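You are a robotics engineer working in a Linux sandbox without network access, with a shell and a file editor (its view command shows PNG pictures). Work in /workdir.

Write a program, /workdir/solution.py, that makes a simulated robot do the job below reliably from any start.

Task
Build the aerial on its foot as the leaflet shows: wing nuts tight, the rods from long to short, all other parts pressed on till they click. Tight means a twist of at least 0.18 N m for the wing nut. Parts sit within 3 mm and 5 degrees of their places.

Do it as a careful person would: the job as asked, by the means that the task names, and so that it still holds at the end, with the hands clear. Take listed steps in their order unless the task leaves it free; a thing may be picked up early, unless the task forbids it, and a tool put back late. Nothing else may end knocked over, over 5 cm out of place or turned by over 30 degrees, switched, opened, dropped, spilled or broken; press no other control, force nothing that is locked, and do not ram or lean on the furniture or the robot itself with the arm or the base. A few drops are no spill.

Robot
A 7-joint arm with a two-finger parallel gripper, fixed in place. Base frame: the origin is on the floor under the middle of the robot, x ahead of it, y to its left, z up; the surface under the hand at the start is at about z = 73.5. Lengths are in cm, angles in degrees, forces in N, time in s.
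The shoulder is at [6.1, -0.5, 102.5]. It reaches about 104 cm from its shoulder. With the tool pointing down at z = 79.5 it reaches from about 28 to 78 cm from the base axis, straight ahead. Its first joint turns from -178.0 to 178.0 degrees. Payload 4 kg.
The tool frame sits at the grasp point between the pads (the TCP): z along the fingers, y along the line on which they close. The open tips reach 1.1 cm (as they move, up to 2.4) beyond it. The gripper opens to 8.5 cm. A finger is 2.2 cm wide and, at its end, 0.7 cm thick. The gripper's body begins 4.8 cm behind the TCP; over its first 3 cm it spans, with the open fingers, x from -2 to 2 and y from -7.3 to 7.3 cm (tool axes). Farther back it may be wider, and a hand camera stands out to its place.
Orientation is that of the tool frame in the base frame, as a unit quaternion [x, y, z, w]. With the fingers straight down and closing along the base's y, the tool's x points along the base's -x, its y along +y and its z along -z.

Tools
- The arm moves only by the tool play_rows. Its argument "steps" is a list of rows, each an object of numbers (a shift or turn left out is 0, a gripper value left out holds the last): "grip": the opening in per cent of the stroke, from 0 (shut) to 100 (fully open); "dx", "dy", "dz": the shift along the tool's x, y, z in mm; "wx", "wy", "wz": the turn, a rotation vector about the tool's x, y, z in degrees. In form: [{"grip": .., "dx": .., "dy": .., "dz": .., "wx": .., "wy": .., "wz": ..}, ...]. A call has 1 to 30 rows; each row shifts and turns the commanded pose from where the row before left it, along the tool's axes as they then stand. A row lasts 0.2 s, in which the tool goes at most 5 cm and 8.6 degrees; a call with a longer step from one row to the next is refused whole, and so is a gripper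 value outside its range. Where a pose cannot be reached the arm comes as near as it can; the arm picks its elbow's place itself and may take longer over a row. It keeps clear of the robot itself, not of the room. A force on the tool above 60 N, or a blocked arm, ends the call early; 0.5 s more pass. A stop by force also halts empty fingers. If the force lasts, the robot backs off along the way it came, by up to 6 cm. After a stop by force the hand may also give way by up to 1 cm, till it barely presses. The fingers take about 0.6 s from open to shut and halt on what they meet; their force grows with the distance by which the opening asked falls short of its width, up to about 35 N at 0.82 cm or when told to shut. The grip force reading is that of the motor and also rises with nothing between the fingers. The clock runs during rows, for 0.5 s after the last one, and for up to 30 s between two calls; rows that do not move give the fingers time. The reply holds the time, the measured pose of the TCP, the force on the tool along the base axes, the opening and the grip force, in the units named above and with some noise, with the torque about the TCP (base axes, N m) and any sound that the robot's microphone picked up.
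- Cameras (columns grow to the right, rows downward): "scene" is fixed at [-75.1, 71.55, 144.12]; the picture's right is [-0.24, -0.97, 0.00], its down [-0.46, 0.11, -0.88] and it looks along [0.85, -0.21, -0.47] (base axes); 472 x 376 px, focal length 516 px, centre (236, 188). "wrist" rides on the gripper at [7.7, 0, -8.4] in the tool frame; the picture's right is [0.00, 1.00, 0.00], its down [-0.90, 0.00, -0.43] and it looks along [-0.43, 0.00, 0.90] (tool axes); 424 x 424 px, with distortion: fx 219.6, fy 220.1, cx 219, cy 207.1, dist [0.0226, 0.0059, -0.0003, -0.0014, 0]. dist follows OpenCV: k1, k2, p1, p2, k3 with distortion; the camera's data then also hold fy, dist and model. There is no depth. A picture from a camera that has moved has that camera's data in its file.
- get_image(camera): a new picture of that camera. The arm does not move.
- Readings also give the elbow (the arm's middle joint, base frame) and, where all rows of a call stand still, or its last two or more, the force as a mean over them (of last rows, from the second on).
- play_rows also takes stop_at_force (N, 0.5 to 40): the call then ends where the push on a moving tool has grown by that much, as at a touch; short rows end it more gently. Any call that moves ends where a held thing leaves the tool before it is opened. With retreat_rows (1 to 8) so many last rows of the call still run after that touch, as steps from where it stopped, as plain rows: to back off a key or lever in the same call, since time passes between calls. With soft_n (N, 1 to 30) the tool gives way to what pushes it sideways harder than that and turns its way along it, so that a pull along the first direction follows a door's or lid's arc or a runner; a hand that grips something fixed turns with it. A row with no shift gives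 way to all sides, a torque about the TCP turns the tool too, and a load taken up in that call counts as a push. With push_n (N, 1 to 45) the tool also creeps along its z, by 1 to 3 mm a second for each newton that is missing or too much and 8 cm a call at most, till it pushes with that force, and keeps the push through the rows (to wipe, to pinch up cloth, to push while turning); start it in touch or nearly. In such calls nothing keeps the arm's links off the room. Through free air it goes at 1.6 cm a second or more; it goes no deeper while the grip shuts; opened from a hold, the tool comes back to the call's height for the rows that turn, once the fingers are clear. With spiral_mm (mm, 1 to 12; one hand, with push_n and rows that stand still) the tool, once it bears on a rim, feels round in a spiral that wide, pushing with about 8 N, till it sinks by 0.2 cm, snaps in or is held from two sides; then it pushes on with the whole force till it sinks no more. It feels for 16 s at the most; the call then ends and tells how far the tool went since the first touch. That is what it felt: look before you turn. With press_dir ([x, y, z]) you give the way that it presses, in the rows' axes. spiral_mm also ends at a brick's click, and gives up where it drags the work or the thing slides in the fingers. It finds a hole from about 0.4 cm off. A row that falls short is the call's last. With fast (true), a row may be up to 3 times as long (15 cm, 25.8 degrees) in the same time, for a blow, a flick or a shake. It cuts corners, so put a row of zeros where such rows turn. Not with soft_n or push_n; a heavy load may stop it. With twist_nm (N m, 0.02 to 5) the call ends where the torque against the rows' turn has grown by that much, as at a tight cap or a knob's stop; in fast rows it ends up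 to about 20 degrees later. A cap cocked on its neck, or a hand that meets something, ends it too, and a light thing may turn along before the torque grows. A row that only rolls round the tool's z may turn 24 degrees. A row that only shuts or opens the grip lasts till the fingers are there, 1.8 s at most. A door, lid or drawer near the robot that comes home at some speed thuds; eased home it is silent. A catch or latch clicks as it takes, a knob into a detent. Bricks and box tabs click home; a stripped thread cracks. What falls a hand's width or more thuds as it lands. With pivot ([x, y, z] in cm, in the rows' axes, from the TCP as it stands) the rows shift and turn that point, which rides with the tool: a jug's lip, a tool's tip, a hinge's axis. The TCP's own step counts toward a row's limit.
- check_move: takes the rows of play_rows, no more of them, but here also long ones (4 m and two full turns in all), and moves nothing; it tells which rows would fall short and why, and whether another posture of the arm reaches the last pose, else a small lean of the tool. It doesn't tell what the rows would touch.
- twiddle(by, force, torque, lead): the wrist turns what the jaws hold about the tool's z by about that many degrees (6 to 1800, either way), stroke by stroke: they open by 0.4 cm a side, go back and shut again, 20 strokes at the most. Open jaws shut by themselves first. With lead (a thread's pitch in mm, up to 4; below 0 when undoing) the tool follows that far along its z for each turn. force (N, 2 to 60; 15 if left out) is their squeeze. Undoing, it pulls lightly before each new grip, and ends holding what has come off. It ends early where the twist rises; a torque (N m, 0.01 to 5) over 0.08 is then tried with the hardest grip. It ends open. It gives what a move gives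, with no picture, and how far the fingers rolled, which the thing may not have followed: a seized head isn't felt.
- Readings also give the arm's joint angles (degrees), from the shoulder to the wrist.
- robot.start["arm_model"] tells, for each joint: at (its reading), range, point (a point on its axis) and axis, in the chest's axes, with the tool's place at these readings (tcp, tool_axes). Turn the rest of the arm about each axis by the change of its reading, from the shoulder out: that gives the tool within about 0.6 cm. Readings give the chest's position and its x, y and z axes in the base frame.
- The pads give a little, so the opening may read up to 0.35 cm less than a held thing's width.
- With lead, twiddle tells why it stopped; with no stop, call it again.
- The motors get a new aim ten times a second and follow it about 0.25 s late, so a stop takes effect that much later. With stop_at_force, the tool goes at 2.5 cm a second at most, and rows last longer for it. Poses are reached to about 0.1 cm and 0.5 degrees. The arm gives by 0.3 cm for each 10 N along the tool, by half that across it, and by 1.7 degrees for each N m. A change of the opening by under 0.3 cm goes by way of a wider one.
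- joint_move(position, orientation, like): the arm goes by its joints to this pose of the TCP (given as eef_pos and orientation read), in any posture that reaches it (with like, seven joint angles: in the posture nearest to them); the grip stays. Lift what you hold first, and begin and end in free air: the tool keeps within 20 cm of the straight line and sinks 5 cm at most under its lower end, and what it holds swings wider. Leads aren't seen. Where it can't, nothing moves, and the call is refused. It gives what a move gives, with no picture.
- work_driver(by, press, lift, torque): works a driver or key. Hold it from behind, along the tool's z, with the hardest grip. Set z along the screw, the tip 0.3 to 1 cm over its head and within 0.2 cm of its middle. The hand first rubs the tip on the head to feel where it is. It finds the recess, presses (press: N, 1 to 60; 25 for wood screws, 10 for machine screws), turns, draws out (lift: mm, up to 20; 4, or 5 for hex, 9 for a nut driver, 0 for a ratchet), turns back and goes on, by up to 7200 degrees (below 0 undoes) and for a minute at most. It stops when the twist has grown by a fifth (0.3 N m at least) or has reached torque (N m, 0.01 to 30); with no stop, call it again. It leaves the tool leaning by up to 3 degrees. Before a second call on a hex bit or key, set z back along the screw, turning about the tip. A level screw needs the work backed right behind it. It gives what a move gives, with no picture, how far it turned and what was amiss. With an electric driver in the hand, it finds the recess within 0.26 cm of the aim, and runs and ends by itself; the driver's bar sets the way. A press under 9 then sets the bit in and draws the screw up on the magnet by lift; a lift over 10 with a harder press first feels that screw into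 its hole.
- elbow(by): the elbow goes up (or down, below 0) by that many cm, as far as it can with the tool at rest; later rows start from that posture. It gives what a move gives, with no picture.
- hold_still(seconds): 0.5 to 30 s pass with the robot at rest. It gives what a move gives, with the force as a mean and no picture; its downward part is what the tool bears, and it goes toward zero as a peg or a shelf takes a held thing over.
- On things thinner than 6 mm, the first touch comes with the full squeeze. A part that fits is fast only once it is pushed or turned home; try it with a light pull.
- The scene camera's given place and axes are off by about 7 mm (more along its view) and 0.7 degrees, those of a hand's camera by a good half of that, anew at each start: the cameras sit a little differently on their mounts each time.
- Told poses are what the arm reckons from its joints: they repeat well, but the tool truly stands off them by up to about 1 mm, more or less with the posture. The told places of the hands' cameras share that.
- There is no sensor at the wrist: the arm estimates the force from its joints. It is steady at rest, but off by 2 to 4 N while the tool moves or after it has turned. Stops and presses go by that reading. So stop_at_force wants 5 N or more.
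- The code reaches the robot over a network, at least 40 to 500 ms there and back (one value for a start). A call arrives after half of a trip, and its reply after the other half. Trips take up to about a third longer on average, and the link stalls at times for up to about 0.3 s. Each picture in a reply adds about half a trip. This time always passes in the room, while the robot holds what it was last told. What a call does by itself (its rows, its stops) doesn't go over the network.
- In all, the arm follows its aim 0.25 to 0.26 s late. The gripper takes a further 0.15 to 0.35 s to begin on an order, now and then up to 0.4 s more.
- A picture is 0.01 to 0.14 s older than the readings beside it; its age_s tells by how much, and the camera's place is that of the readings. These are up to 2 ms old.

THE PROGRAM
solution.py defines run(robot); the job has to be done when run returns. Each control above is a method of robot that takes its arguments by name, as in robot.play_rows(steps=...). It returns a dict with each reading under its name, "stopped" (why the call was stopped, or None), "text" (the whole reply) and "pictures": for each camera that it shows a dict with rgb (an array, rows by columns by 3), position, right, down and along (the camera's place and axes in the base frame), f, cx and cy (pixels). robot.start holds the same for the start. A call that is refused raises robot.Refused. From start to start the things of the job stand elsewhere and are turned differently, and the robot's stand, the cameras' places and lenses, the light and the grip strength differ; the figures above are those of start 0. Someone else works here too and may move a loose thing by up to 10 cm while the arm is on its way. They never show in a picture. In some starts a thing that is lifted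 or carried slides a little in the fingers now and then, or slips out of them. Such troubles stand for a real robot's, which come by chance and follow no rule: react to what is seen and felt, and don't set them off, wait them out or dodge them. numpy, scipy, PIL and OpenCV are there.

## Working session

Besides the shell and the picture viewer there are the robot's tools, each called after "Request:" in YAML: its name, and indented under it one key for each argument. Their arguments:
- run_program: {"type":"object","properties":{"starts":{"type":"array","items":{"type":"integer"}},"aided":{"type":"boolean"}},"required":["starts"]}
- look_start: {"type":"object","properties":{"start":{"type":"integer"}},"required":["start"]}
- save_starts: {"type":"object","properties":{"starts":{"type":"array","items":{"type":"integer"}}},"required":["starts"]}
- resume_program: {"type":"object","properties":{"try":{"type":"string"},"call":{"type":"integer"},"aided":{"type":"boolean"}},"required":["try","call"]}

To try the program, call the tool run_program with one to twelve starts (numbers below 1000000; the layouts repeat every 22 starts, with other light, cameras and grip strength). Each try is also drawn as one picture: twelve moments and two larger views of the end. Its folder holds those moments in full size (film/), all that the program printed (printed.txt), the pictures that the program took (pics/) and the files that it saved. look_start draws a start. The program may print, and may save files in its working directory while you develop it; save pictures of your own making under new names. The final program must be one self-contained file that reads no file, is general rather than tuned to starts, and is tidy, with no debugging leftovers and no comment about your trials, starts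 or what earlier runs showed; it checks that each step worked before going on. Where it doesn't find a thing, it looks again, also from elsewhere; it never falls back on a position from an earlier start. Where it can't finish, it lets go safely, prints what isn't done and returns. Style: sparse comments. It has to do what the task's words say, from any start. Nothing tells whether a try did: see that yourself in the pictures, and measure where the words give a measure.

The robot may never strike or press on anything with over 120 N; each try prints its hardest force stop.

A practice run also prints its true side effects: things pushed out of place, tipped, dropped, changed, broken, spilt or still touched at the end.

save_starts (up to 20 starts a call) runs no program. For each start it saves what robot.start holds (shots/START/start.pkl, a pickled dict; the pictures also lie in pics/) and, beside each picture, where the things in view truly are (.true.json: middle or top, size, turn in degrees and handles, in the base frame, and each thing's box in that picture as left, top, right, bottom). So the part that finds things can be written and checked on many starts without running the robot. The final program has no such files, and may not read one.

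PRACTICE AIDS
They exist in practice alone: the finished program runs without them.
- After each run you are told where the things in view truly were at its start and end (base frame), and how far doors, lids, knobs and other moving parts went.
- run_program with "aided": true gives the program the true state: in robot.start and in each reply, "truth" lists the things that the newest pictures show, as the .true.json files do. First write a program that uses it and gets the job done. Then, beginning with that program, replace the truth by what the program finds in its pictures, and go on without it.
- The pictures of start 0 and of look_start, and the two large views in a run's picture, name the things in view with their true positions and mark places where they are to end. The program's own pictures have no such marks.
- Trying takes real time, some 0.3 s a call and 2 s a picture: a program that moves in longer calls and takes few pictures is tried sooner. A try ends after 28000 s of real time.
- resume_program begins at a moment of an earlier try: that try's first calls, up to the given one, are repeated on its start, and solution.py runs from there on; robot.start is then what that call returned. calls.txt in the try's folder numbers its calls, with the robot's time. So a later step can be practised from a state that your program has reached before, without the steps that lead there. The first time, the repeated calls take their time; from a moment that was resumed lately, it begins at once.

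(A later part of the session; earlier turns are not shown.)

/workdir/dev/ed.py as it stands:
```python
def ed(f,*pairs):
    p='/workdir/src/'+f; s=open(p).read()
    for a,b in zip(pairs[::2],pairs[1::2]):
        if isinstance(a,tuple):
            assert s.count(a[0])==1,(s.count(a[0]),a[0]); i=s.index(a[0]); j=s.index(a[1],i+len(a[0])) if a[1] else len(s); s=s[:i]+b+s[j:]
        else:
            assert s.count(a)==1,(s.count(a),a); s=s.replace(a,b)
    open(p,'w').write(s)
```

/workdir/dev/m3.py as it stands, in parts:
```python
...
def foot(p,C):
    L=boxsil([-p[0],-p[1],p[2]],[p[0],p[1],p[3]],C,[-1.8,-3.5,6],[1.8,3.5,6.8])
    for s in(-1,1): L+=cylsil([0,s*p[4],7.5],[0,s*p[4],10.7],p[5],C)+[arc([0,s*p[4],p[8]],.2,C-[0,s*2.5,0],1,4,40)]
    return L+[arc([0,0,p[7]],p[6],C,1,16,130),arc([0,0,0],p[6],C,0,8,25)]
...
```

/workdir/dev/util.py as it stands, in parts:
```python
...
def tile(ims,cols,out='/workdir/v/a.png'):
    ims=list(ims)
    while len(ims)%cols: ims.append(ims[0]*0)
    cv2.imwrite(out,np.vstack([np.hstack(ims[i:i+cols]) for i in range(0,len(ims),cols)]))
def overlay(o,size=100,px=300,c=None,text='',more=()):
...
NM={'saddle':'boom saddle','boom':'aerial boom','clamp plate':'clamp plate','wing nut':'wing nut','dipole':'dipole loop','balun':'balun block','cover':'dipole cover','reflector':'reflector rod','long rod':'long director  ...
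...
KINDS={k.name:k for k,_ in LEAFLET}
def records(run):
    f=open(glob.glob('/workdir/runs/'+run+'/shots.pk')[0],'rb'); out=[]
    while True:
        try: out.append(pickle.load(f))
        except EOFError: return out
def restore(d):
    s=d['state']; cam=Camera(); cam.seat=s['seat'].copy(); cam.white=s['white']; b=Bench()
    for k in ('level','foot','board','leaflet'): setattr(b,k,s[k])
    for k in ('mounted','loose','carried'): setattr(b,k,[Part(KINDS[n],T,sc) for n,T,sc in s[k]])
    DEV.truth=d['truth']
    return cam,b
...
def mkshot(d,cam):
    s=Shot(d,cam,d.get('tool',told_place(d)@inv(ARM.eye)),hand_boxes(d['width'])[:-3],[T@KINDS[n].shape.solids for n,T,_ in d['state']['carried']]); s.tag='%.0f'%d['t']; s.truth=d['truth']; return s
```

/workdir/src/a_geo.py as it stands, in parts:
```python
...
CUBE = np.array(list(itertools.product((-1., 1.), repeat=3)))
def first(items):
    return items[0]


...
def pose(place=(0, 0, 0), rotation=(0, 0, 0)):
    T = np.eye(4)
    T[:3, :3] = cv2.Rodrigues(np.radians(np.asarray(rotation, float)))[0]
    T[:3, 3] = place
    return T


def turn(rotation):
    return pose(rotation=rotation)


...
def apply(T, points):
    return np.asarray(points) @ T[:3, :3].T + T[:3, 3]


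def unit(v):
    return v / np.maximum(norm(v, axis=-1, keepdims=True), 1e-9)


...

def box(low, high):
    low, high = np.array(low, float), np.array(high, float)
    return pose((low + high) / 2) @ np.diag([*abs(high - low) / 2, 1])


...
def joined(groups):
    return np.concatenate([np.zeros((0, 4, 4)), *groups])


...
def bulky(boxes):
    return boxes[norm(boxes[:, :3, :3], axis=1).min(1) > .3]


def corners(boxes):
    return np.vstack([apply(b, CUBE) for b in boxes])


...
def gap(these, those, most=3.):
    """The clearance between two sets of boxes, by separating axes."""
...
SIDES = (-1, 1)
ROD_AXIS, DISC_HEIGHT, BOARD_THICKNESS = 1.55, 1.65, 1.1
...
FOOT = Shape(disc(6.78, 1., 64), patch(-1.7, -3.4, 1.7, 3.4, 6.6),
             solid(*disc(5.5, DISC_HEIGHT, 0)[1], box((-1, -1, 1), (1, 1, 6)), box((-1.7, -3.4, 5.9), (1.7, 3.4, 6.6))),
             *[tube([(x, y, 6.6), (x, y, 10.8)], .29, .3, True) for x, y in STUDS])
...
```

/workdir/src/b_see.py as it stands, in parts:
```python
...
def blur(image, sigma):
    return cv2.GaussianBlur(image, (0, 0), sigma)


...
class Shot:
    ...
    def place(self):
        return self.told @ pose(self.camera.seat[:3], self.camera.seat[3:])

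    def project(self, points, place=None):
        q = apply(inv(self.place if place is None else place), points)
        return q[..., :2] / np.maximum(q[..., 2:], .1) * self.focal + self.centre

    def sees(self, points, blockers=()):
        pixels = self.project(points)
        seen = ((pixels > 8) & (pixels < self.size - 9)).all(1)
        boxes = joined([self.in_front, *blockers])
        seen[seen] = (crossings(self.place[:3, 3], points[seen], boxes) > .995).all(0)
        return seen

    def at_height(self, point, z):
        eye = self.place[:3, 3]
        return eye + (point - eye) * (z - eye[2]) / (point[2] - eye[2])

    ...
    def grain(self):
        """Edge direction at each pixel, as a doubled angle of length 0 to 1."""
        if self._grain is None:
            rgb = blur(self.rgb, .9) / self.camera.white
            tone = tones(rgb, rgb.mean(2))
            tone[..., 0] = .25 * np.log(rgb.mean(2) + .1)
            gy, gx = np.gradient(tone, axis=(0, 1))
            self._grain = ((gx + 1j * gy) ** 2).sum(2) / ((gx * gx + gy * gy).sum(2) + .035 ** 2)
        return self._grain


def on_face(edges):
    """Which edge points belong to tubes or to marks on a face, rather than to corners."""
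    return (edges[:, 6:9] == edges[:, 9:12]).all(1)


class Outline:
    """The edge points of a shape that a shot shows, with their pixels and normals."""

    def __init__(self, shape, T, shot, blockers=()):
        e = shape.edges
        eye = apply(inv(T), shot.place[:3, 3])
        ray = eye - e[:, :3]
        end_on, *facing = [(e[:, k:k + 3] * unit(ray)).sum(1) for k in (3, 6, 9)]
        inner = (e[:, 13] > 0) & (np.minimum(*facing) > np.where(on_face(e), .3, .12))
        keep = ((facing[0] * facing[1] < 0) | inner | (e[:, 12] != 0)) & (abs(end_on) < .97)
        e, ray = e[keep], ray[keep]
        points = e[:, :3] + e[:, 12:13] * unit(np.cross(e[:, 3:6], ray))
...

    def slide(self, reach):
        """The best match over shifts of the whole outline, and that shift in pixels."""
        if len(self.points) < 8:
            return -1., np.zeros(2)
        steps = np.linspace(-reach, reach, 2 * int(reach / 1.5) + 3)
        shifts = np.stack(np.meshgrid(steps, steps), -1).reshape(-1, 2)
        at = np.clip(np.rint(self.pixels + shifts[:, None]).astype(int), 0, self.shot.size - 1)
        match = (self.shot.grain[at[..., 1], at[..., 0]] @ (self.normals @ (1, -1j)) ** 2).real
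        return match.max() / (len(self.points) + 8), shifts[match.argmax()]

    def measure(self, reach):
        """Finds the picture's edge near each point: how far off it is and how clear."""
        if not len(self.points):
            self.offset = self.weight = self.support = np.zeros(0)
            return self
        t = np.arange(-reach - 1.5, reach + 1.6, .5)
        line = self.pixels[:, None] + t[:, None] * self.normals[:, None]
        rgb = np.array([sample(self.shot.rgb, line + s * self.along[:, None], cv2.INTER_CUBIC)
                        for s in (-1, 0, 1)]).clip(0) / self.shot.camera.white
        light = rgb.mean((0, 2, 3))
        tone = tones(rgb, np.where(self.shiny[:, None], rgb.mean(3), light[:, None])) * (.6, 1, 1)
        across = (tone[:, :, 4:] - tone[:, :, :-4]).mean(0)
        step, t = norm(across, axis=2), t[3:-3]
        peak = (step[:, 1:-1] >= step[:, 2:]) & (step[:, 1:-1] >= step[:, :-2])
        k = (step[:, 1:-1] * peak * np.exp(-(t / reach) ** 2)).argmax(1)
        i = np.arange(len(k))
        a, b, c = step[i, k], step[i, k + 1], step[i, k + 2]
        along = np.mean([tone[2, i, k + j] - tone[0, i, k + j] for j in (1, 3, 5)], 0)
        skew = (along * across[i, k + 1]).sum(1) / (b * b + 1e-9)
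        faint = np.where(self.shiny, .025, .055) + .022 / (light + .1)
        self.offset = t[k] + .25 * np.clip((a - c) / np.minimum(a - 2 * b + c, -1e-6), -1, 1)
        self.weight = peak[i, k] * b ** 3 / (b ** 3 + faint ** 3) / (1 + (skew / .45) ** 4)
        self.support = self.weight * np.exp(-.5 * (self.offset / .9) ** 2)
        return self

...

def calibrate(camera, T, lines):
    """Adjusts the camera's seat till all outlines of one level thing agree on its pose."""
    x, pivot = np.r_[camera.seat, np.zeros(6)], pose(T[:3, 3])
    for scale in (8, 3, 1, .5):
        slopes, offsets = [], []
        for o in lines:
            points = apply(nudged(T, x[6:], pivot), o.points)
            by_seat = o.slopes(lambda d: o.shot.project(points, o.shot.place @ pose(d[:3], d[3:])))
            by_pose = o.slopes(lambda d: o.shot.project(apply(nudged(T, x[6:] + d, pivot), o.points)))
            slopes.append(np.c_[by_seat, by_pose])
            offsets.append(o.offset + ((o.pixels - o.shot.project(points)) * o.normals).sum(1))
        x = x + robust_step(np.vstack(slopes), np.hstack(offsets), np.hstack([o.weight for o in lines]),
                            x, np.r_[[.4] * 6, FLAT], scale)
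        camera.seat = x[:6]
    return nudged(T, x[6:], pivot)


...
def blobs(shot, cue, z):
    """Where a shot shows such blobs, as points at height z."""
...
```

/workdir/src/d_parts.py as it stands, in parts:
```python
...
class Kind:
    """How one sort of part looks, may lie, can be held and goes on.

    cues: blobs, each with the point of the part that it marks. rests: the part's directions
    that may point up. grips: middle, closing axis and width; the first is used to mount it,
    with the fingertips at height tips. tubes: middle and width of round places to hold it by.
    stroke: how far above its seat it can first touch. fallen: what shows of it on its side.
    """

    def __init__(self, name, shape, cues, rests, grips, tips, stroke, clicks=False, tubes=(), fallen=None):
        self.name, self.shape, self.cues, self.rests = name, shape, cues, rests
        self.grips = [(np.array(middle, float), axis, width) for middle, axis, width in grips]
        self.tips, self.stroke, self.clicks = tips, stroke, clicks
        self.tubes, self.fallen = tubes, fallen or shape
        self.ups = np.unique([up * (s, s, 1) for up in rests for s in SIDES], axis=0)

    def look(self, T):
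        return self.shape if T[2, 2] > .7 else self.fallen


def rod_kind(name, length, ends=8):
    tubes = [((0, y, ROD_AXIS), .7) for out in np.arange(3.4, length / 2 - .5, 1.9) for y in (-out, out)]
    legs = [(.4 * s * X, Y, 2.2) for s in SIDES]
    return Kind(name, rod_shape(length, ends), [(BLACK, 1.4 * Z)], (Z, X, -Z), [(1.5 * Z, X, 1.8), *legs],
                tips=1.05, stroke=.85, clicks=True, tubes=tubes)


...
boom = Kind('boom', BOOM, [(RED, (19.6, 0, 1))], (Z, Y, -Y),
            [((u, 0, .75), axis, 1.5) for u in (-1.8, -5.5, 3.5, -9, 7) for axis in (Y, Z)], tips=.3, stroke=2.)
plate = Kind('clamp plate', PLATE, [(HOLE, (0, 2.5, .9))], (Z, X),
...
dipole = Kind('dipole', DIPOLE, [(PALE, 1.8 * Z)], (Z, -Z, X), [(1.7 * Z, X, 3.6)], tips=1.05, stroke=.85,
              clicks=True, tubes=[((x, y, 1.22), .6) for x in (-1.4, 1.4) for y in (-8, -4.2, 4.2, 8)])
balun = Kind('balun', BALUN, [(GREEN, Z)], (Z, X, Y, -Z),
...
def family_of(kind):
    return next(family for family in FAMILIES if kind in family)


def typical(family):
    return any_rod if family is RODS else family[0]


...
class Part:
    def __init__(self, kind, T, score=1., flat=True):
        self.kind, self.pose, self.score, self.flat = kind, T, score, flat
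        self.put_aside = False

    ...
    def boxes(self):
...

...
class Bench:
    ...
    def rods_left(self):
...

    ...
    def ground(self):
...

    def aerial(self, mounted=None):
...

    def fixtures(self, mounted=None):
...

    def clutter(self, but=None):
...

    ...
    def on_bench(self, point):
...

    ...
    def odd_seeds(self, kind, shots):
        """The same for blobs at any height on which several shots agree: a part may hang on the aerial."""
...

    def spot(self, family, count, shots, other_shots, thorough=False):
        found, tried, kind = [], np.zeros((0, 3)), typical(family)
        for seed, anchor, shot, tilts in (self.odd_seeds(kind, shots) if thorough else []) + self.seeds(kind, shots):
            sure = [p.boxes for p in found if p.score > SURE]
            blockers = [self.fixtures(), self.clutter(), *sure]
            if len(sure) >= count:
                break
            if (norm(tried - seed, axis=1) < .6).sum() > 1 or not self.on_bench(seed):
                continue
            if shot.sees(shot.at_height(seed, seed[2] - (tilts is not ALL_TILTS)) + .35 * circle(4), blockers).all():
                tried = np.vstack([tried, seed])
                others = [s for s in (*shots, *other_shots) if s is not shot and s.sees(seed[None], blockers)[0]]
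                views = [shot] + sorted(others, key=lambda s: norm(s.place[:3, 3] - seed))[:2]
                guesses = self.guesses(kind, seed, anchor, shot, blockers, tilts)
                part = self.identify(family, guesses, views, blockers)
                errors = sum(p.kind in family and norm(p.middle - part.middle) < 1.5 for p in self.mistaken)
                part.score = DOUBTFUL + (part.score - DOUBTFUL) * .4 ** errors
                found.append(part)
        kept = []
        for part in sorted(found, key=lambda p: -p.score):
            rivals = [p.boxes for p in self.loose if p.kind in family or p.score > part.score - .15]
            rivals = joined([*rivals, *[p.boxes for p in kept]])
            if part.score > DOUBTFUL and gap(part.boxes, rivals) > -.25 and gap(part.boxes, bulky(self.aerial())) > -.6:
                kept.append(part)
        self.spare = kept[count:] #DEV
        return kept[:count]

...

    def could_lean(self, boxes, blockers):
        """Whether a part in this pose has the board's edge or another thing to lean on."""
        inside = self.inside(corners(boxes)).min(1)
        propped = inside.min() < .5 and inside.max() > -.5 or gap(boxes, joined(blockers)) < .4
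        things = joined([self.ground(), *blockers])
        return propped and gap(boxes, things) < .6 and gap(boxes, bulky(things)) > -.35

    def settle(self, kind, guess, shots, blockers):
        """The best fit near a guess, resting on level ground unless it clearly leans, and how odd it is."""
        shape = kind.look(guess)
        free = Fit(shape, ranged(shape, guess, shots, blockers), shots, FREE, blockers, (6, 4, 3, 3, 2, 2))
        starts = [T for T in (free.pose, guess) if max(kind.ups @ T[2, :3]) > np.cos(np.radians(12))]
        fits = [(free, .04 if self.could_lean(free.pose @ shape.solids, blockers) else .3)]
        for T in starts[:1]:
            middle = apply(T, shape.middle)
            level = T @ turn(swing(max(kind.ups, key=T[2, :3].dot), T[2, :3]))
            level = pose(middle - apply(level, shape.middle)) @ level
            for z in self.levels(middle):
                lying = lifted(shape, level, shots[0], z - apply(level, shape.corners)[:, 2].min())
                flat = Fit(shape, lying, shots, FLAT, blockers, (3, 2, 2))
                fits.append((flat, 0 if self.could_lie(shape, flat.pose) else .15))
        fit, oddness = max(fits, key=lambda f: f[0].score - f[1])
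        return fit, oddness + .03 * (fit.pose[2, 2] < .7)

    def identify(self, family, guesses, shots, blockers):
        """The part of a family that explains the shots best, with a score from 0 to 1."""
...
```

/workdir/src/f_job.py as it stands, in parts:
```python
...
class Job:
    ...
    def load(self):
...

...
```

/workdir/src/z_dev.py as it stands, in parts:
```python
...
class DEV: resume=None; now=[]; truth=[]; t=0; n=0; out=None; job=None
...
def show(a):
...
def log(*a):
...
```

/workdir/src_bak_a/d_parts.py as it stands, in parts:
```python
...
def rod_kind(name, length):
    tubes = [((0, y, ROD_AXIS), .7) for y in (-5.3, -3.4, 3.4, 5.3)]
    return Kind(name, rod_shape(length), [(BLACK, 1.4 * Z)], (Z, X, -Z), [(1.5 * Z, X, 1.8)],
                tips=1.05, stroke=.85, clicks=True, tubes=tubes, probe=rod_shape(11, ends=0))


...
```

```bash
cd /workdir && for s in 1 2 7 11 14 18; do echo -n "$s: "; grep -E "DROP (dipole|long|medium|short|refl)" runs/027_start$s/log.txt | awk '{printf "%s %s, ",$2,$4}'; echo; done; cat > dev/cs.py <<'E'
exec(open('/workdir/dev/util.py').read())
# extracts the hanging/leaning cases
out=[]
for s in (1,2,7,11,14,18):
    run='027_start%d'%s; R=records(run)
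    for l in open('/workdir/runs/%s/log.txt'%run):
        w=l.split()
        if len(w)>3 and w[2]=='DROP' and w[3] not in('balun','cover'):
            n=int(w[1][1:])+1; name=[k for k in KINDS if k.startswith(w[3])][0]; F=inv(R[n]['state']['foot'])
            T=[t for d in R[n:n+3] for t in d['truth'] if t['name']==NM[name] and 8<t['tilt']<172 and apply(F,t['centre'])[2]>2]
            if T: print(len(out),run,n,name,apply(F,T[-1]['centre']).round(1),T[-1]['tilt'],T[-1]['foot_top_z']); out.append((run,n,name,T[-1],R[n:n+8]))
pickle.dump(out,open('/workdir/v/lean.pk','wb'))
ims=[]
for run,n,name,t,R in out:
    cam,b=restore(R[0]); S=[mkshot(d,cam) for d in R]; c=np.array(t['centre'])
    s=min(S,key=lambda s:norm(s.project(c[None])[0]-(219,170))); o=Outline(FOOT,pose((0,0,-500)),s).measure(2)
    ims.append(overlay(o,190,285,s.project(c[None])[0],'%d %s'%(len(ims),name)))
tile(ims,5)
E
python3 dev/cs.py
```

```text
1: #62 dipole, #121 reflector, #166 long, #197 long, #205 medium, #232 medium, #281 short, #339 short, 
2: #62 dipole, #124 reflector, #136 long, #155 long, #217 medium, #235 medium, #248 short, 
7: #69 dipole, #96 reflector, #179 long, #214 medium, #226 medium, #397 short, 
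11: #72 dipole, #80 reflector, #120 long, #131 long, #194 medium, #233 medium, #356 short, 
14: #56 dipole, #79 reflector, #174 long, #211 long, #249 medium, #323 short, 
18: #57 dipole, #115 reflector, #182 long, #239 long, #252 medium, #309 medium, #365 short, #424 short, 
0 027_start1 63 dipole [-15.7  -1.3   9.5] 62 [74.1, 94.2]
1 027_start1 206 medium rod [10.4 -2.   6.5] 58 [73.9, 88.3]
2 027_start2 63 dipole [-14.9   1.7   8.9] 55 [74.0, 93.0]
3 027_start2 137 long rod [-16.   -3.6   5.9] 46 [73.5, 87.4]
4 027_start2 156 long rod [-2.7  2.5  7.7] 109 [74.1, 90.4]
5 027_start7 70 dipole [-15.5   1.6   9.5] 62 [74.1, 94.2]
6 027_start7 180 long rod [-9.4 -4.9  6.2] 64 [73.6, 88.0]
7 027_start11 132 long rod [ 3.3 -2.3  6.8] 50 [73.8, 89.0]
8 027_start11 195 medium rod [13.6 -3.2  5.8] 50 [73.7, 87.1]
9 027_start14 57 dipole [-13.5  -1.7   8.9] 55 [74.0, 93.0]
10 027_start14 175 long rod [-4.8 -2.3  6.8] 51 [73.8, 89.1]
11 027_start14 212 long rod [-3.7 -4.5  5.5] 40 [73.5, 86.6]
12 027_start14 250 medium rod [ 6.3 -2.6  6.2] 54 [73.8, 87.7]
13 027_start18 58 dipole [-17.3  -1.4   9.5] 62 [74.1, 94.2]
14 027_start18 183 long rod [-5.4 -3.2  6.3] 53 [73.5, 88.2]
15 027_start18 240 long rod [-3.  -3.6  7.4] 129 [74.3, 89.7]
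16 027_start18 425 short rod [17.7  0.5  4.5] 45 [73.7, 84.4]
```

View /workdir/v/a.png

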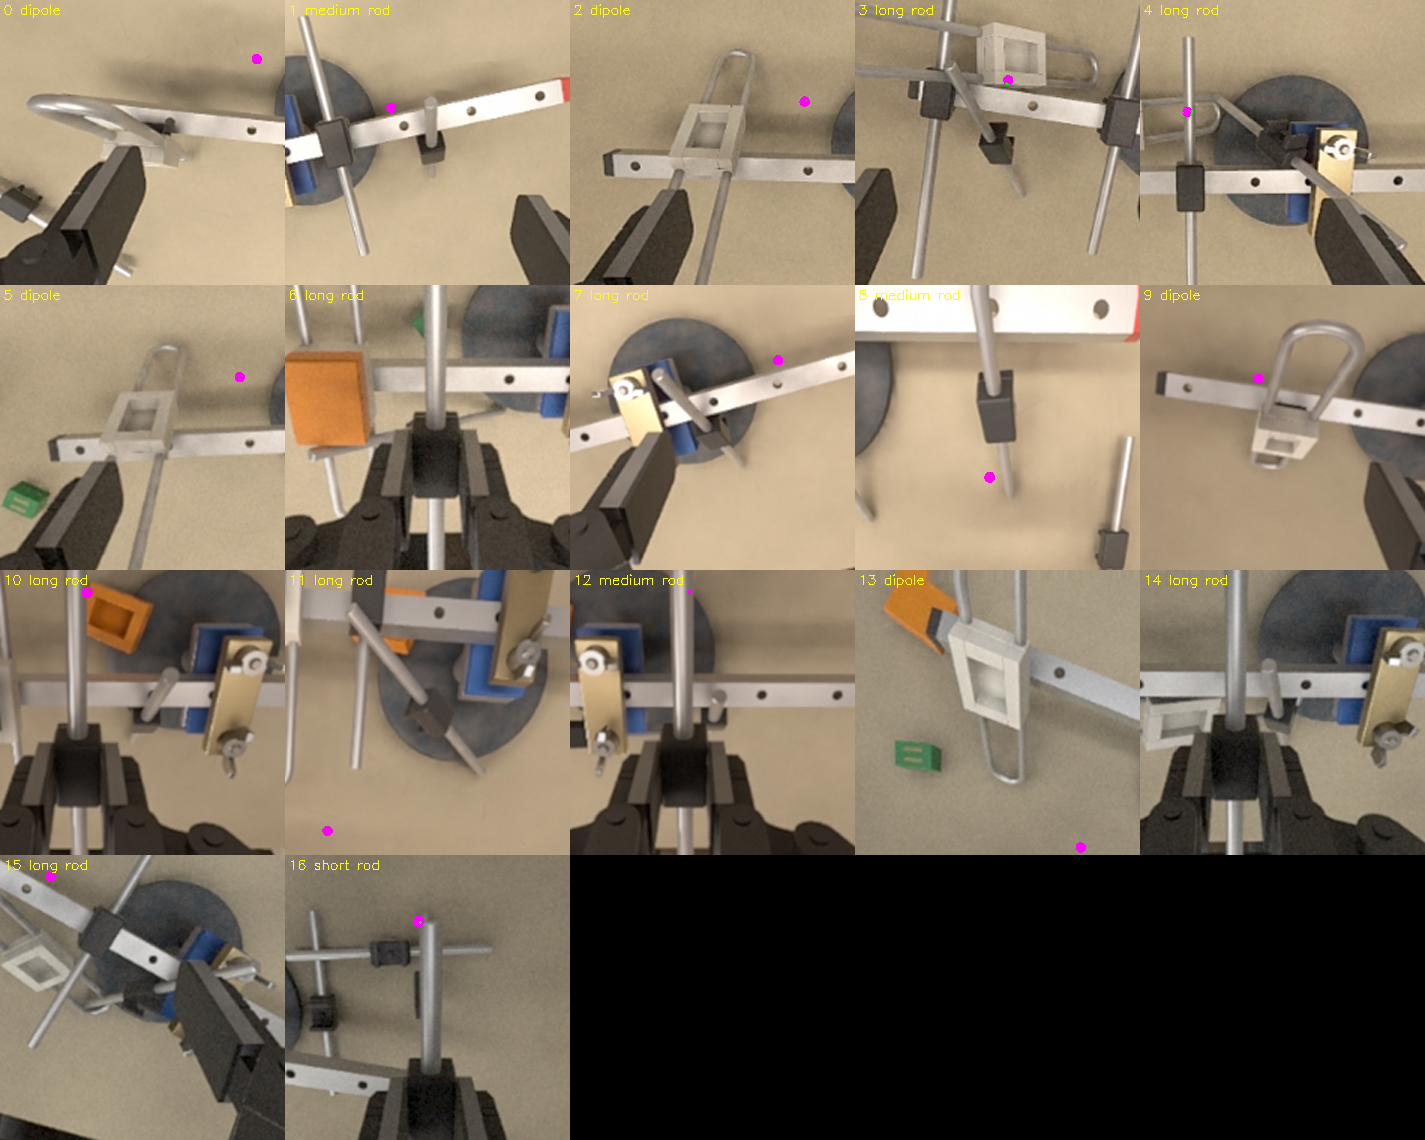

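```bash
cd /workdir && for x in "1 281" "18 115" "18 239"; do set -- $x; t=$(grep "#$2 DROP" runs/027_start$1/log.txt | awk '{print $1}'); awk -v t=$t '$1>t-1.5 && $1<t+4' runs/027_start$1/calls.log | sed -E 's/ F .* w / w /; s/j \[.*\]//' | cut -c1-120; echo; done; grep -E "track|take|TROUBLE|MOUNTED" runs/027_start1/log.txt | awk '{n=substr($2,2)+0} n>=160 && n<=235' | grep -vE "track .* -?\.[0-9]+\]$" | cut -c1-120
```

```text
2385.8 play_rows 1 28.11764705882353  [52.52, 23.25, 92.6] w 2.39 0.1    
2387.2 play_rows 1 0.0  [52.52, 23.25, 92.6] w 0.0 25.6    

1030.8 joint_move 0   [49.08, 22.79, 92.54] w 1.82 31.7    
1032.2 play_rows 1 28.470588235294116  [48.99, 22.85, 92.53] w 2.41 0.0    
1033.6 play_rows 1 0.0  [48.99, 22.85, 92.52] w 0.0 26.2    
1035.2 play_rows 1 100.0  [48.99, 22.85, 92.52] w 8.48 0.0    

1635.7 play_rows 1 28.470588235294116  [47.26, 9.86, 92.61] w 2.41 0.1    
1637.0 play_rows 1 0.0  [47.26, 9.86, 92.61] w 0.0 25.5    
1638.5 play_rows 1 100.0  [47.26, 9.86, 92.61] w 8.51 0.1    

1532 #161 take <cover 0.76 (22.9,54.6) t0 e0.13,-0.14,0.04 y0> mount 3.60 6.00 0.00 [72 48 -1.60 77 1.50 56 1.30]
1540 #162 track 0.69 0.41 [-.03 .07 .00 .01 .00 3.73]
1553 #164 MOUNTED <cover 1.00 (33.0,42.7) t0 e0.10,-0.17,-0.10 y-0>
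1561 #166 take <long r 0.77 (53.8,8.5) t0 e-0.02,-0.14,-0.01 y-0> mount 1.80 4.20 0.00 [10 38 .50 96 -.40 46 35]
1574 #166 TROUBLE dropped
1584 #168 take <long r 0.74 (73.6,10.4) t0 e0.05,-0.16,-0.01 y0> mount 1.80 3.40 0.00 [8.50 64 -.50 39 .40 77 39]
1662 #177 TROUBLE the long rod does not go on
1685 #180 take <long r 0.72 (23.0,54.4) t0 e0.16,-0.16,-0.01 y-1> mount 1.80 4.20 0.00 [72 47 -.50 76 .50 57 -29]
1715 #183 MOUNTED <long r 1.00 (36.9,38.9) t0 e0.06,-0.19,-0.04 y-0>
1779 #194 take <long r 0.59 (39.9,36.0) t90 e0.07,-0.10,0.13 y-43 T90> move 0.70 1.50 37.78 [67 59 .60 51 28 97 -29]
1821 #197 take <long r 0.73 (25.0,56.4) t0 e0.11,-0.19,-0.01 y-1> mount 1.80 4.20 0.00 [70 50 -1.80 69 1.60 61 16]
1829 #197 TROUBLE dropped
1842 #200 take <long r 0.73 (25.0,56.4) t0 e0.12,-0.20,-0.01 y0> mount 1.80 4.20 0.00 [71 50 -1.20 70 .90 61 16]
1863 #203 MOUNTED <long r 1.00 (39.8,35.9) t0 e0.13,-0.16,-0.04 y-0>
1871 #205 take <medium 0.75 (57.0,-2.3) t0 e-0.04,-0.14,-0.01 y-0> mount 1.80 4.20 0.00 [-2.20 40 .80 90 -.50 49 48]
1883 #205 TROUBLE dropped
1891 #207 take <medium 0.76 (68.8,11.2) t0 e0.02,-0.20,-0.01 y-0> mount 1.80 2.90 0.00 [9.90 56 -.40 57 .50 68 35]
1902 #208 track 0.74 0.34 [-.14 .05 -.00 -.00 -.00 -1.24]
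1913 #210 MOUNTED <medium 1.00 (46.3,29.5) t0 e0.07,-0.14,-0.02 y-0>
1941 #218 TROUBLE no medium rod is in sight
2000 #229 take <medium 0.59 (49.0,23.8) t59 e0.05,-0.11,0.05 y-0 T58> move 1.80 4.20 30.60 [-1.70 25 -26 129 -63 1.70 87
2033 #232 take <medium 0.71 (50.0,8.2) t0 e0.02,-0.12,-0.01 y-0> mount 1.80 4.20 0.00 [9.10 34 -2.00 104 1.90 42 18]
2044 #232 TROUBLE dropped
2061 #235 TROUBLE the fingers cannot get at the medium rod
```

```bash
cd /workdir && cp -r src src_bak_b && cat > /tmp/e.py <<'E'
exec(open('/workdir/dev/ed.py').read())
ed('b_see.py',"""        return self._grain

""",'''        return self._grain

    def streaks(self, known):
        """The grain, smeared, without that of these known boxes."""
        free = np.ones(self.size[::-1], np.uint8)
        for b in known:
            cv2.fillConvexPoly(free, cv2.convexHull(self.project(apply(b, CUBE)).astype(np.int32)), 0)
        grain = self.grain * cv2.erode(free, np.ones((5, 5)))
        return blur(grain.real, 2) + 1j * blur(grain.imag, 2)

    def follows(self, streaks, lines):
        """How well the streaks run along lines, each given as a row of points."""
        pixels = self.project(lines)
        at = np.clip(np.rint(pixels).astype(int), 0, self.size - 1)
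        along = unit(pixels[..., -1, :] - pixels[..., 0, :]) @ (1, -1j)
        inside = (abs(at - pixels) < 1).all(-1)
        return -((streaks[at[..., 1], at[..., 0]] * inside).mean(-1) * along ** 2).real

''')
ed('d_parts.py',"""    stroke: how far above its seat it can first touch. fallen: what shows of it on its side.
""","""    stroke: how far above its seat it can first touch. fallen: what shows of it on its side.
    lines: the ends of its long, straight stretches.
""",
"""    def __init__(self, name, shape, cues, rests, grips, tips, stroke, clicks=False, tubes=(), fallen=None):""",
"""    def __init__(self, name, shape, cues, rests, grips, tips, stroke, clicks=False, tubes=(), fallen=None, lines=()):""",
"self.tubes, self.fallen = tubes, fallen or shape","self.tubes, self.fallen, self.lines = tubes, fallen or shape, lines",
"tips=1.05, stroke=.85, clicks=True, tubes=tubes)","tips=1.05, stroke=.85, clicks=True, tubes=tubes,\n                lines=[[(0, s * y, ROD_AXIS) for y in (1.8, 6.2)] for s in SIDES])",
"for axis in (Y, Z)], tips=.3, stroke=2.)","for axis in (Y, Z)], tips=.3, stroke=2.,\n            lines=[[(u, s * .75, 1.2) for u in (9, 18)] for s in SIDES])",
"for y in (-8, -4.2, 4.2, 8)])","for y in (-8, -4.2, 4.2, 8)],\n              lines=[[(x, s * y, 1.22) for y in (2.8, 8)] for x in (-1.4, 1.4) for s in SIDES])",
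"""    def spot(self, family, count, shots, other_shots, thorough=False):
        found, tried, kind = [], np.zeros((0, 3)), typical(family)
        for seed, anchor, shot, tilts in (self.odd_seeds(kind, shots) if thorough else []) + self.seeds(kind, shots):
""",'''    def slants(self, kind, shots):
        """Rough poses of a long part at any height and slant, by the streaks that lead off from its blobs."""
        (cue, anchor), options = kind.cues[0], []
        lines = np.array([np.linspace(a, b, 4) for a, b in kind.lines]) - anchor
        hinge = unit(np.cross(lines[0, -1] - lines[0, 0], Z))
        turns = np.array([turn(yaw * Z) @ turn(pitch * hinge) for pitch in range(-36 * (kind is boom), 80, 6)
                          for yaw in np.arange(0, 360, 6 / np.cos(np.radians(pitch)))])
        lines = np.einsum('nij,lpj->nlpi', turns[:, :3, :3], lines)
        known = joined([self.aerial()[len(FOOT.solids):], self.clutter()])
        streaks = [shot.streaks(known) for shot in shots]
        for shot in shots:
            for seed in blobs(shot, cue, self.level + 6):
                if self.on_bench(seed) and shot.sees(shot.at_height(seed, self.level)[None], [known])[0]:
                    places = np.array([shot.at_height(seed, self.level + z) for z in np.arange(0, 15, .6)])
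                    match = sum(s.follows(streak, places[:, None, None, None] + lines).clip(0) for s, streak
                                in zip(shots, streaks) if s.sees(places).any())
                    match = np.sqrt(match).sum(2)
                    i, j = np.unravel_index(match.argmax(), match.shape)
                    options.append((match.max(), pose(places[i]) @ turns[j] @ pose(np.negative(anchor))))
        return [T for _, T in sorted(options, key=first, reverse=True)]

    def spot_slanted(self, family, shots):
        kind, blockers = typical(family), [self.fixtures(), self.clutter()]
        pivot, axis = np.mean(kind.lines, (0, 1)), unit(np.subtract(*kind.lines[0]))
        for T in self.slants(kind, shots)[:6]:
            middle = apply(T, pivot)
            views = sorted(shots, key=lambda s: norm(s.place[:3, 3] - middle) / (.1 + Outline(kind.shape, T, s).share))[:4]
            rolls = [T @ pose(pivot, roll * axis) @ pose(-pivot) for roll in range(-180, 180, 20)]
            rolls.sort(key=lambda P: -sum(max(Outline(kind.shape, P, s, blockers).slide(2)[0], 0) for s in views))
            yield self.identify(family, rolls[:4], views, blockers)

    def spot(self, family, count, shots, other_shots, thorough=False):
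        found, tried, kind = [], np.zeros((0, 3)), typical(family)
        seeds = self.seeds(kind, shots)
        if thorough and kind.lines:
            found = list(self.spot_slanted(family, shots))
        elif thorough:
            seeds = self.odd_seeds(kind, shots) + seeds
        for seed, anchor, shot, tilts in seeds:
''',
"def could_lean(self, boxes, blockers):","def could_lean(self, kind, T, blockers):",
"""        inside = self.inside(corners(boxes)).min(1)
        propped = inside.min() < .5 and inside.max() > -.5 or gap(boxes, joined(blockers)) < .4
        things = joined([self.ground(), *blockers])
        return propped and gap(boxes, things) < .6 and gap(boxes, bulky(things)) > -.35
""","""        boxes = T @ (self.rods_left[0] if kind is any_rod else kind).shape.solids
        inside = self.inside(corners(boxes)).min(1)
        propped = inside.min() < .5 and inside.max() > -.5 or gap(boxes, joined(blockers)) < .4
        things = joined([self.ground(), *blockers])
        return propped and gap(boxes, things) < .6 and gap(T @ kind.shape.solids, bulky(things)) > -.35
""",
"self.could_lean(free.pose @ shape.solids, blockers)","self.could_lean(kind, free.pose, blockers)")
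E
python3 /tmp/e.py; cat > dev/cs.py <<'E'
exec(open('/workdir/dev/util.py').read())
out=[]
for s in (1,2,7,11,14,18):
    run='027_start%d'%s; R=records(run); seen=[]
    for l in open('/workdir/runs/%s/log.txt'%run):
        w=l.split()
        if len(w)>4 and w[2:4]==['TROUBLE','no']:
            n=int(w[1][1:])-7; name=[k for k in KINDS if k.startswith(w[4])][0]; F=inv(R[n]['state']['foot'])
            T=[t for d in R[n:n+8] for t in d['truth'] if t['name']==NM[name] and 8<t['tilt']<172 and apply(F,t['centre'])[2]>2]
            if T and sum(norm(np.subtract(T[-1]['centre'],c))<1 for c in seen)<2: seen.append(T[-1]['centre']); out.append((run,n,name,T[-1],R[n:n+8]))
pickle.dump(out,open('/workdir/v/lean.pk','wb')); print(len(out))
E
python3 dev/cs.py; cat > dev/s2.py <<'E'
exec(open('/workdir/dev/util.py').read())
C=pickle.load(open('/workdir/v/lean.pk','rb'))
for i in eval(sys.argv[1]):
    if i>=len(C): break
    run,n,name,t,R=C[i]; cam,b=restore(R[-1]); S=[mkshot(d,cam) for d in R]; kind=KINDS[name]; fam=family_of(kind); DEV.truth=[t]
    t0=time.time(); P=b.slants(typical(fam),S); t1=time.time()-t0
    e=[norm(apply(T,1.2*Z)-t['centre']) for T in P]; b.slants=lambda *a:P
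    F=sorted(b.spot_slanted(fam,S),key=lambda p:-p.score)
    print(i,run[9:],n,name[:4],len(P),'%.0f+%.0fs'%(t1,time.time()-t0-t1),show(np.array(e[:6]).round(1)).replace('0 ',' '),show(F[0]),flush=True)
E
(timeout 550 python3 dev/s2.py 'range(0,30,2)' > /tmp/a.txt 2>&1 & timeout 550 python3 dev/s2.py 'range(1,30,2)' > /tmp/b.txt 2>&1; wait; cat /tmp/a.txt /tmp/b.txt | sort -n | cut -c1-250)
```

```text
21
0 1 63 dipo 28 2+2s [21 69 24 15 43 21] <dipole -0.01 (17.4,26.3) t69 e-13.59,-16.54,-6.97 y9 T62>
1 1 71 dipo 27 2+2s [32 14 26 22 62 23] <dipole -0.09 (1.2,43.0) t73 e-29.77,0.19,-8.14 y2 T62>
2 1 211 medi 24 1+2s [28 32 9.2 13 15 13] <reflec 0.27 (47.3,-3.8) t144>
3 2 63 dipo 31 2+2s [3 68 26 23 18 44] <dipole 0.27 (37.7,10.9) t65 e0.73,-30.49,-0.07 y-1 T55>
4 2 71 dipo 27 2+2s [35 34 62 1.2 22 47] <dipole 0.08 (36.1,40.5) t50 e-0.86,-0.90,0.84 y1 T55>
5 2 156 long 45 1+2s [12 13 8.6 7.3 8.5 11] <reflec 0.27 (53.6,24.6) t13>
6 2 164 long 43 2+1s [29 42 33 12 57 35] <reflec 0.30 (64.4,-21.5) t138>
7 2 208 long 45 2+2s [29 8.0 1 15 28 14] <reflec 0.19 (47.5,37.2) t44>
8 7 70 dipo 32 2+2s [56 46 21 18 43 15] <dipole -0.03 (57.8,0.2) t105 e10.65,-44.79,-5.75 y-3 T62>
9 7 189 long 43 2+2s [18 12 9.9 15 6 2.30] <reflec 0.26 (76.0,-17.0) t51>
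10 11 153 long 30 1+2s [1.3 .3 21 6.4 4.7 6.30] <long r 0.54 (53.5,31.8) t44 e0.07,0.00,-0.01 y-1 T44>
11 11 161 long 22 1+2s [5.3 5.9 8.2 1.3 9.1 6.80] <long r 0.51 (53.5,31.8) t44 e0.06,0.00,-0.03 y-0 T44>
12 11 204 medi 39 1+2s [1 1 9.4 1 9.6 11] <long r 0.61 (52.0,29.8) t34>
13 11 212 medi 40 1+2s [36 36 9.9 1 1 13] <short  0.69 (91.1,6.0) t0>
14 14 190 long 36 1+2s [44 7.8 6.1 58 1 1.70] <reflec 0.27 (44.5,34.2) t51>
15 14 212 long 32 1+2s [9.6 1.6 .9 7.7 4.8 10] <long r 0.49 (44.3,32.5) t39 e0.02,-0.01,-0.18 y-0 T40>
16 14 230 long 24 1+2s [38 .6 9.3 8.2 14 4.50] <long r 0.51 (44.3,32.5) t40 e0.01,0.02,-0.04 y-1 T40>
17 14 255 medi 38 1+2s [.3 .5 .6 34 14 8.80] <medium 0.59 (49.4,24.9) t37 e0.08,0.04,-0.06 y-1 T36>
18 14 263 medi 25 1+2s [.2 .6 .5 .8 29 9.40] <medium 0.61 (49.4,24.9) t36 e0.08,0.04,-0.08 y0 T36>
19 18 58 dipo 27 2+2s [73 21 14 18 1.9 13] <dipole 0.21 (48.6,21.3) t60 e1.07,0.90,1.61 y4 T62>
20 18 66 dipo 22 2+2s [28 1.5 1.0 11 45 23] <dipole 0.65 (47.6,20.6) t62 e0.11,0.16,0.04 y0 T62>
```

```bash
cd /workdir && cat > /tmp/e.py <<'E'
exec(open('/workdir/dev/ed.py').read())
ed('b_see.py',("    def streaks(self, known):","        grain = self.grain *"),'''    def streaks(self, backdrop, known):
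        """The grain in front of one box, smeared, without that of some known boxes."""
        free = np.zeros(self.size[::-1], np.uint8)
        for b in (backdrop, *known, *self.in_front):
            cv2.fillConvexPoly(free, cv2.convexHull(self.project(apply(b, CUBE)).astype(np.int32)), int(b is backdrop))
''')
ed('d_parts.py',("    def slants(self, kind, shots):","    def spot_slanted"),'''    def perches(self, kind, shots, known):
        """Rows of places near the aerial where a part's anchor may be: behind each blob, and along the boom."""
        heights = self.level + np.arange(0, 15, .6)
        rows = [np.array([shot.at_height(seed, z) for z in heights]) for shot in shots
                for seed in blobs(shot, kind.cues[0][0], self.level + 6)
                if shot.sees(shot.at_height(seed, self.level)[None], [known])[0]]
        rows = [row[norm((row - self.foot[:3, 3])[:, :2], axis=1) < (42 if kind is boom else 28)] for row in rows]
        beside = [(u, v, 9.3) for u in np.arange(-22, 20, .4) for v in (-1.8, 0, 1.8)]
        return [row for row in rows if len(row)] + np.split(apply(self.foot, beside), 9) * (kind is dipole)

    def slants(self, kind, shots):
        """Rough poses of a long part at any slant, by streaks that nothing known explains; the best first."""
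        anchor, options = np.array(kind.cues[0][1]), []
        lines = np.array([np.linspace(a, b, 4) for a, b in kind.lines]) - anchor
        hinge = unit(np.cross(lines[0, -1] - lines[0, 0], Z))
        turns = np.array([turn(yaw * Z) @ turn(pitch * hinge) for pitch in range(-36 * (kind is boom), 80, 6)
                          for yaw in np.arange(0, 360, 6 / np.cos(np.radians(pitch)))])
        lines = np.einsum('nij,lpj->nlpi', turns[:, :3, :3], lines)
        known = joined([self.aerial()[len(FOOT.solids):], self.clutter()])
        streaks = [(shot, shot.streaks(self.board, known)) for shot in shots]
        for places in self.perches(kind, shots, known):
            matches = [shot.follows(streak, places[:, None, None, None] + lines).clip(0)
                       for shot, streak in streaks if shot.sees(places).any()]
            if matches[1:]:
                match = np.sqrt(np.sum(matches, 0) - .7 * np.max(matches, 0)).sum(2)
                i, j = np.unravel_index(match.argmax(), match.shape)
                options.append((match.max(), pose(places[i]) @ turns[j] @ pose(-anchor)))
        return [T for _, T in sorted(options, key=first, reverse=True)]

''')
E
python3 /tmp/e.py; cat > dev/s2.sh <<'E'
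(timeout 550 python3 dev/s2.py 'range(0,30,2)' > /tmp/a.txt 2>&1 & timeout 550 python3 dev/s2.py 'range(1,30,2)' > /tmp/b.txt 2>&1; wait; cat /tmp/a.txt /tmp/b.txt | sort -n | sed -E 's/ \([-0-9.,]*\)//' | cut -c1-250)
E
sed -i "s/show(np.array(e\[:6\]).round(1)).replace('0 ',' ')/'#%d:%.1f'%(np.argmin(e[:6]),min(e[:6]))/" dev/s2.py; sh dev/s2.sh
```

```text
0 1 63 dipo 26 3+3s #0:1.5 <dipole 0.04 t115 e-0.40,-0.24,-0.97 y1 T62>
1 1 71 dipo 28 3+2s #5:1.6 <dipole 0.57 t62 e0.11,-0.19,0.01 y1 T62>
2 1 211 medi 24 1+2s #4:9.5 <reflec 0.02 t88>
3 2 63 dipo 32 3+3s #2:1.2 <dipole 0.14 t55 e0.27,0.35,-0.68 y0 T55>
4 2 71 dipo 27 3+2s #1:0.5 <dipole 0.41 t54 e-0.31,-0.18,0.54 y-1 T55>
5 2 156 long 27 1+2s #0:7.3 <reflec 0.28 t23>
6 2 164 long 27 1+2s #2:7.5 <reflec 0.05 t116>
7 2 208 long 31 2+2s #3:2.4 <reflec 0.26 t103>
8 7 70 dipo 31 3+3s #0:0.7 <dipole 0.04 t61 e-0.19,-0.15,-0.66 y2 T62>
9 7 189 long 31 2+2s #3:1.1 <long r 0.37 t114 e0.02,-0.04,-0.15 y90 T64>
10 11 153 long 24 1+2s #1:0.3 <long r 0.54 t44 e0.07,0.00,-0.01 y-1 T44>
11 11 161 long 24 1+2s #1:1.3 <long r 0.51 t44 e0.06,0.00,-0.03 y-0 T44>
12 11 204 medi 26 1+2s #4:8.2 <long r 0.61 t34>
13 11 212 medi 27 1+2s #4:7.9 <long r 0.57 t35>
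14 14 190 long 26 1+2s #0:1.1 <long r 0.42 t50 e0.10,-0.01,-0.05 y-0 T51>
15 14 212 long 24 1+2s #0:0.9 <long r 0.49 t39 e0.02,-0.01,-0.18 y-0 T40>
16 14 230 long 26 1+2s #0:0.6 <long r 0.51 t40 e0.01,0.02,-0.04 y-1 T40>
17 14 255 medi 28 1+2s #1:0.3 <medium 0.59 t37 e0.08,0.04,-0.06 y-1 T36>
18 14 263 medi 27 1+2s #2:0.2 <medium 0.61 t36 e0.08,0.04,-0.08 y0 T36>
19 18 58 dipo 24 2+2s #1:0.5 <dipole 0.59 t62 e0.12,0.12,0.07 y1 T62>
20 18 66 dipo 22 2+2s #3:0.6 <dipole 0.65 t62 e0.11,0.16,0.04 y0 T62>
```

```bash
cd /workdir && cat > /tmp/e.py <<'E'
exec(open('/workdir/dev/ed.py').read())
ed('b_see.py',("    def slide(self, reach):","    def measure("),'''    def matches(self, shifts):
        """How well the whole outline matches the grain after each of these shifts in pixels."""
        at = np.clip(np.rint(self.pixels + shifts[:, None]).astype(int), 0, self.shot.size - 1)
        match = (self.shot.grain[at[..., 1], at[..., 0]] @ (self.normals @ (1, -1j)) ** 2).real
        return match / (len(self.points) + 8)

    def slide(self, reach):
        """The best match within reach, and its shift."""
        if len(self.points) < 8:
            return -1., np.zeros(2)
        shifts = lattice(reach, 2 * int(reach / 1.5) + 3, 2)
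        match = self.matches(shifts)
        return match.max(), shifts[match.argmax()]

''',
"def calibrate(camera",'''def shifted(shape, T, shots, blockers):
    """The match and pose of a shape after the small shift in space that suits all shots best."""
    for shifts in (lattice(1.5, 11, 3), lattice(.45, 7, 3)):
        middle = apply(T, [shape.middle])
        match = sum(Outline(shape, T, s, blockers).matches(s.project(middle + shifts) - s.project(middle)).clip(.1)
                    for s in shots)
        T = pose(shifts[match.argmax()]) @ T
    return match.max(), T


def calibrate(camera''')
ed('a_geo.py',"def box(low, high):",'''def lattice(reach, count, dimensions):
    return np.stack(np.meshgrid(*[np.linspace(-reach, reach, count)] * dimensions), -1).reshape(-1, dimensions)


def box(low, high):''')
ed('d_parts.py',("    def spot_slanted","    def spot(self"),'''    def rolls(self, kind, T, shots, blockers):
        """The likeliest poses of a long part that has about this pose, but for a roll about its length."""
        pivot, axis = np.mean(kind.lines, (0, 1)), unit(np.subtract(*kind.lines[0]))
        poses = [T @ pose(pivot, roll * axis) @ pose(-pivot) for roll in range(-180, 180, 30)]
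        return [P for _, P in sorted((shifted(kind.shape, P, shots, blockers) for P in poses), key=first)[-4:]]

    def spot_slanted(self, family, shots):
        kind, blockers = typical(family), [self.fixtures(), self.clutter()]
        for T in self.slants(kind, shots)[:6]:
            views = sorted(shots, key=lambda s: -Outline(kind.shape, T, s, blockers).share)[:4]
            yield self.identify(family, self.rolls(kind, T, views, blockers), views, blockers)

''')
E
python3 /tmp/e.py; sh dev/s2.sh
```

```text
0 1 63 dipo 26 3+4s #0:1.5 <dipole 0.44 t65 e0.11,-0.22,0.09 y-0 T62>
1 1 71 dipo 28 3+3s #5:1.6 <dipole 0.59 t62 e0.11,-0.19,0.01 y1 T62>
2 1 211 medi 24 1+2s #4:9.5 <reflec 0.01 t180>
3 2 63 dipo 32 3+4s #2:1.2 <dipole 0.55 t55 e-0.04,0.03,-0.02 y1 T55>
4 2 71 dipo 27 3+4s #1:0.5 <dipole 0.49 t54 e-0.03,0.02,0.05 y2 T55>
5 2 156 long 27 1+2s #0:7.3 <reflec 0.25 t17>
6 2 164 long 27 2+2s #2:7.5 <reflec 0.13 t132>
7 2 208 long 31 1+2s #3:2.4 <reflec 0.36 t89>
8 7 70 dipo 31 3+4s #0:0.7 <dipole 0.38 t60 e0.03,-0.09,-0.07 y0 T62>
9 7 189 long 31 2+3s #3:1.1 <long r 0.60 t63 e-0.02,-0.12,-0.02 y-2 T64>
10 11 153 long 24 2+4s #1:0.3 <long r 0.54 t44 e0.06,0.00,-0.01 y-1 T44>
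11 11 161 long 24 1+3s #1:1.3 <long r 0.51 t43 e0.06,-0.00,-0.03 y-0 T44>
12 11 204 medi 26 1+3s #4:8.2 <long r 0.61 t34>
13 11 212 medi 27 1+3s #4:7.9 <long r 0.57 t35>
14 14 190 long 26 1+3s #0:1.1 <long r 0.43 t51 e0.07,-0.02,-0.01 y0 T51>
15 14 212 long 24 2+3s #0:0.9 <long r 0.49 t39 e0.02,-0.01,-0.18 y-0 T40>
16 14 230 long 26 1+3s #0:0.6 <long r 0.51 t40 e0.01,0.02,-0.04 y-1 T40>
17 14 255 medi 28 2+3s #1:0.3 <medium 0.59 t37 e0.08,0.04,-0.05 y-1 T36>
18 14 263 medi 27 1+3s #2:0.2 <medium 0.61 t36 e0.08,0.04,-0.08 y0 T36>
19 18 58 dipo 24 3+4s #1:0.5 <dipole 0.59 t62 e0.12,0.12,0.07 y1 T62>
20 18 66 dipo 22 3+4s #3:0.6 <dipole 0.65 t62 e0.11,0.16,0.04 y0 T62>
```

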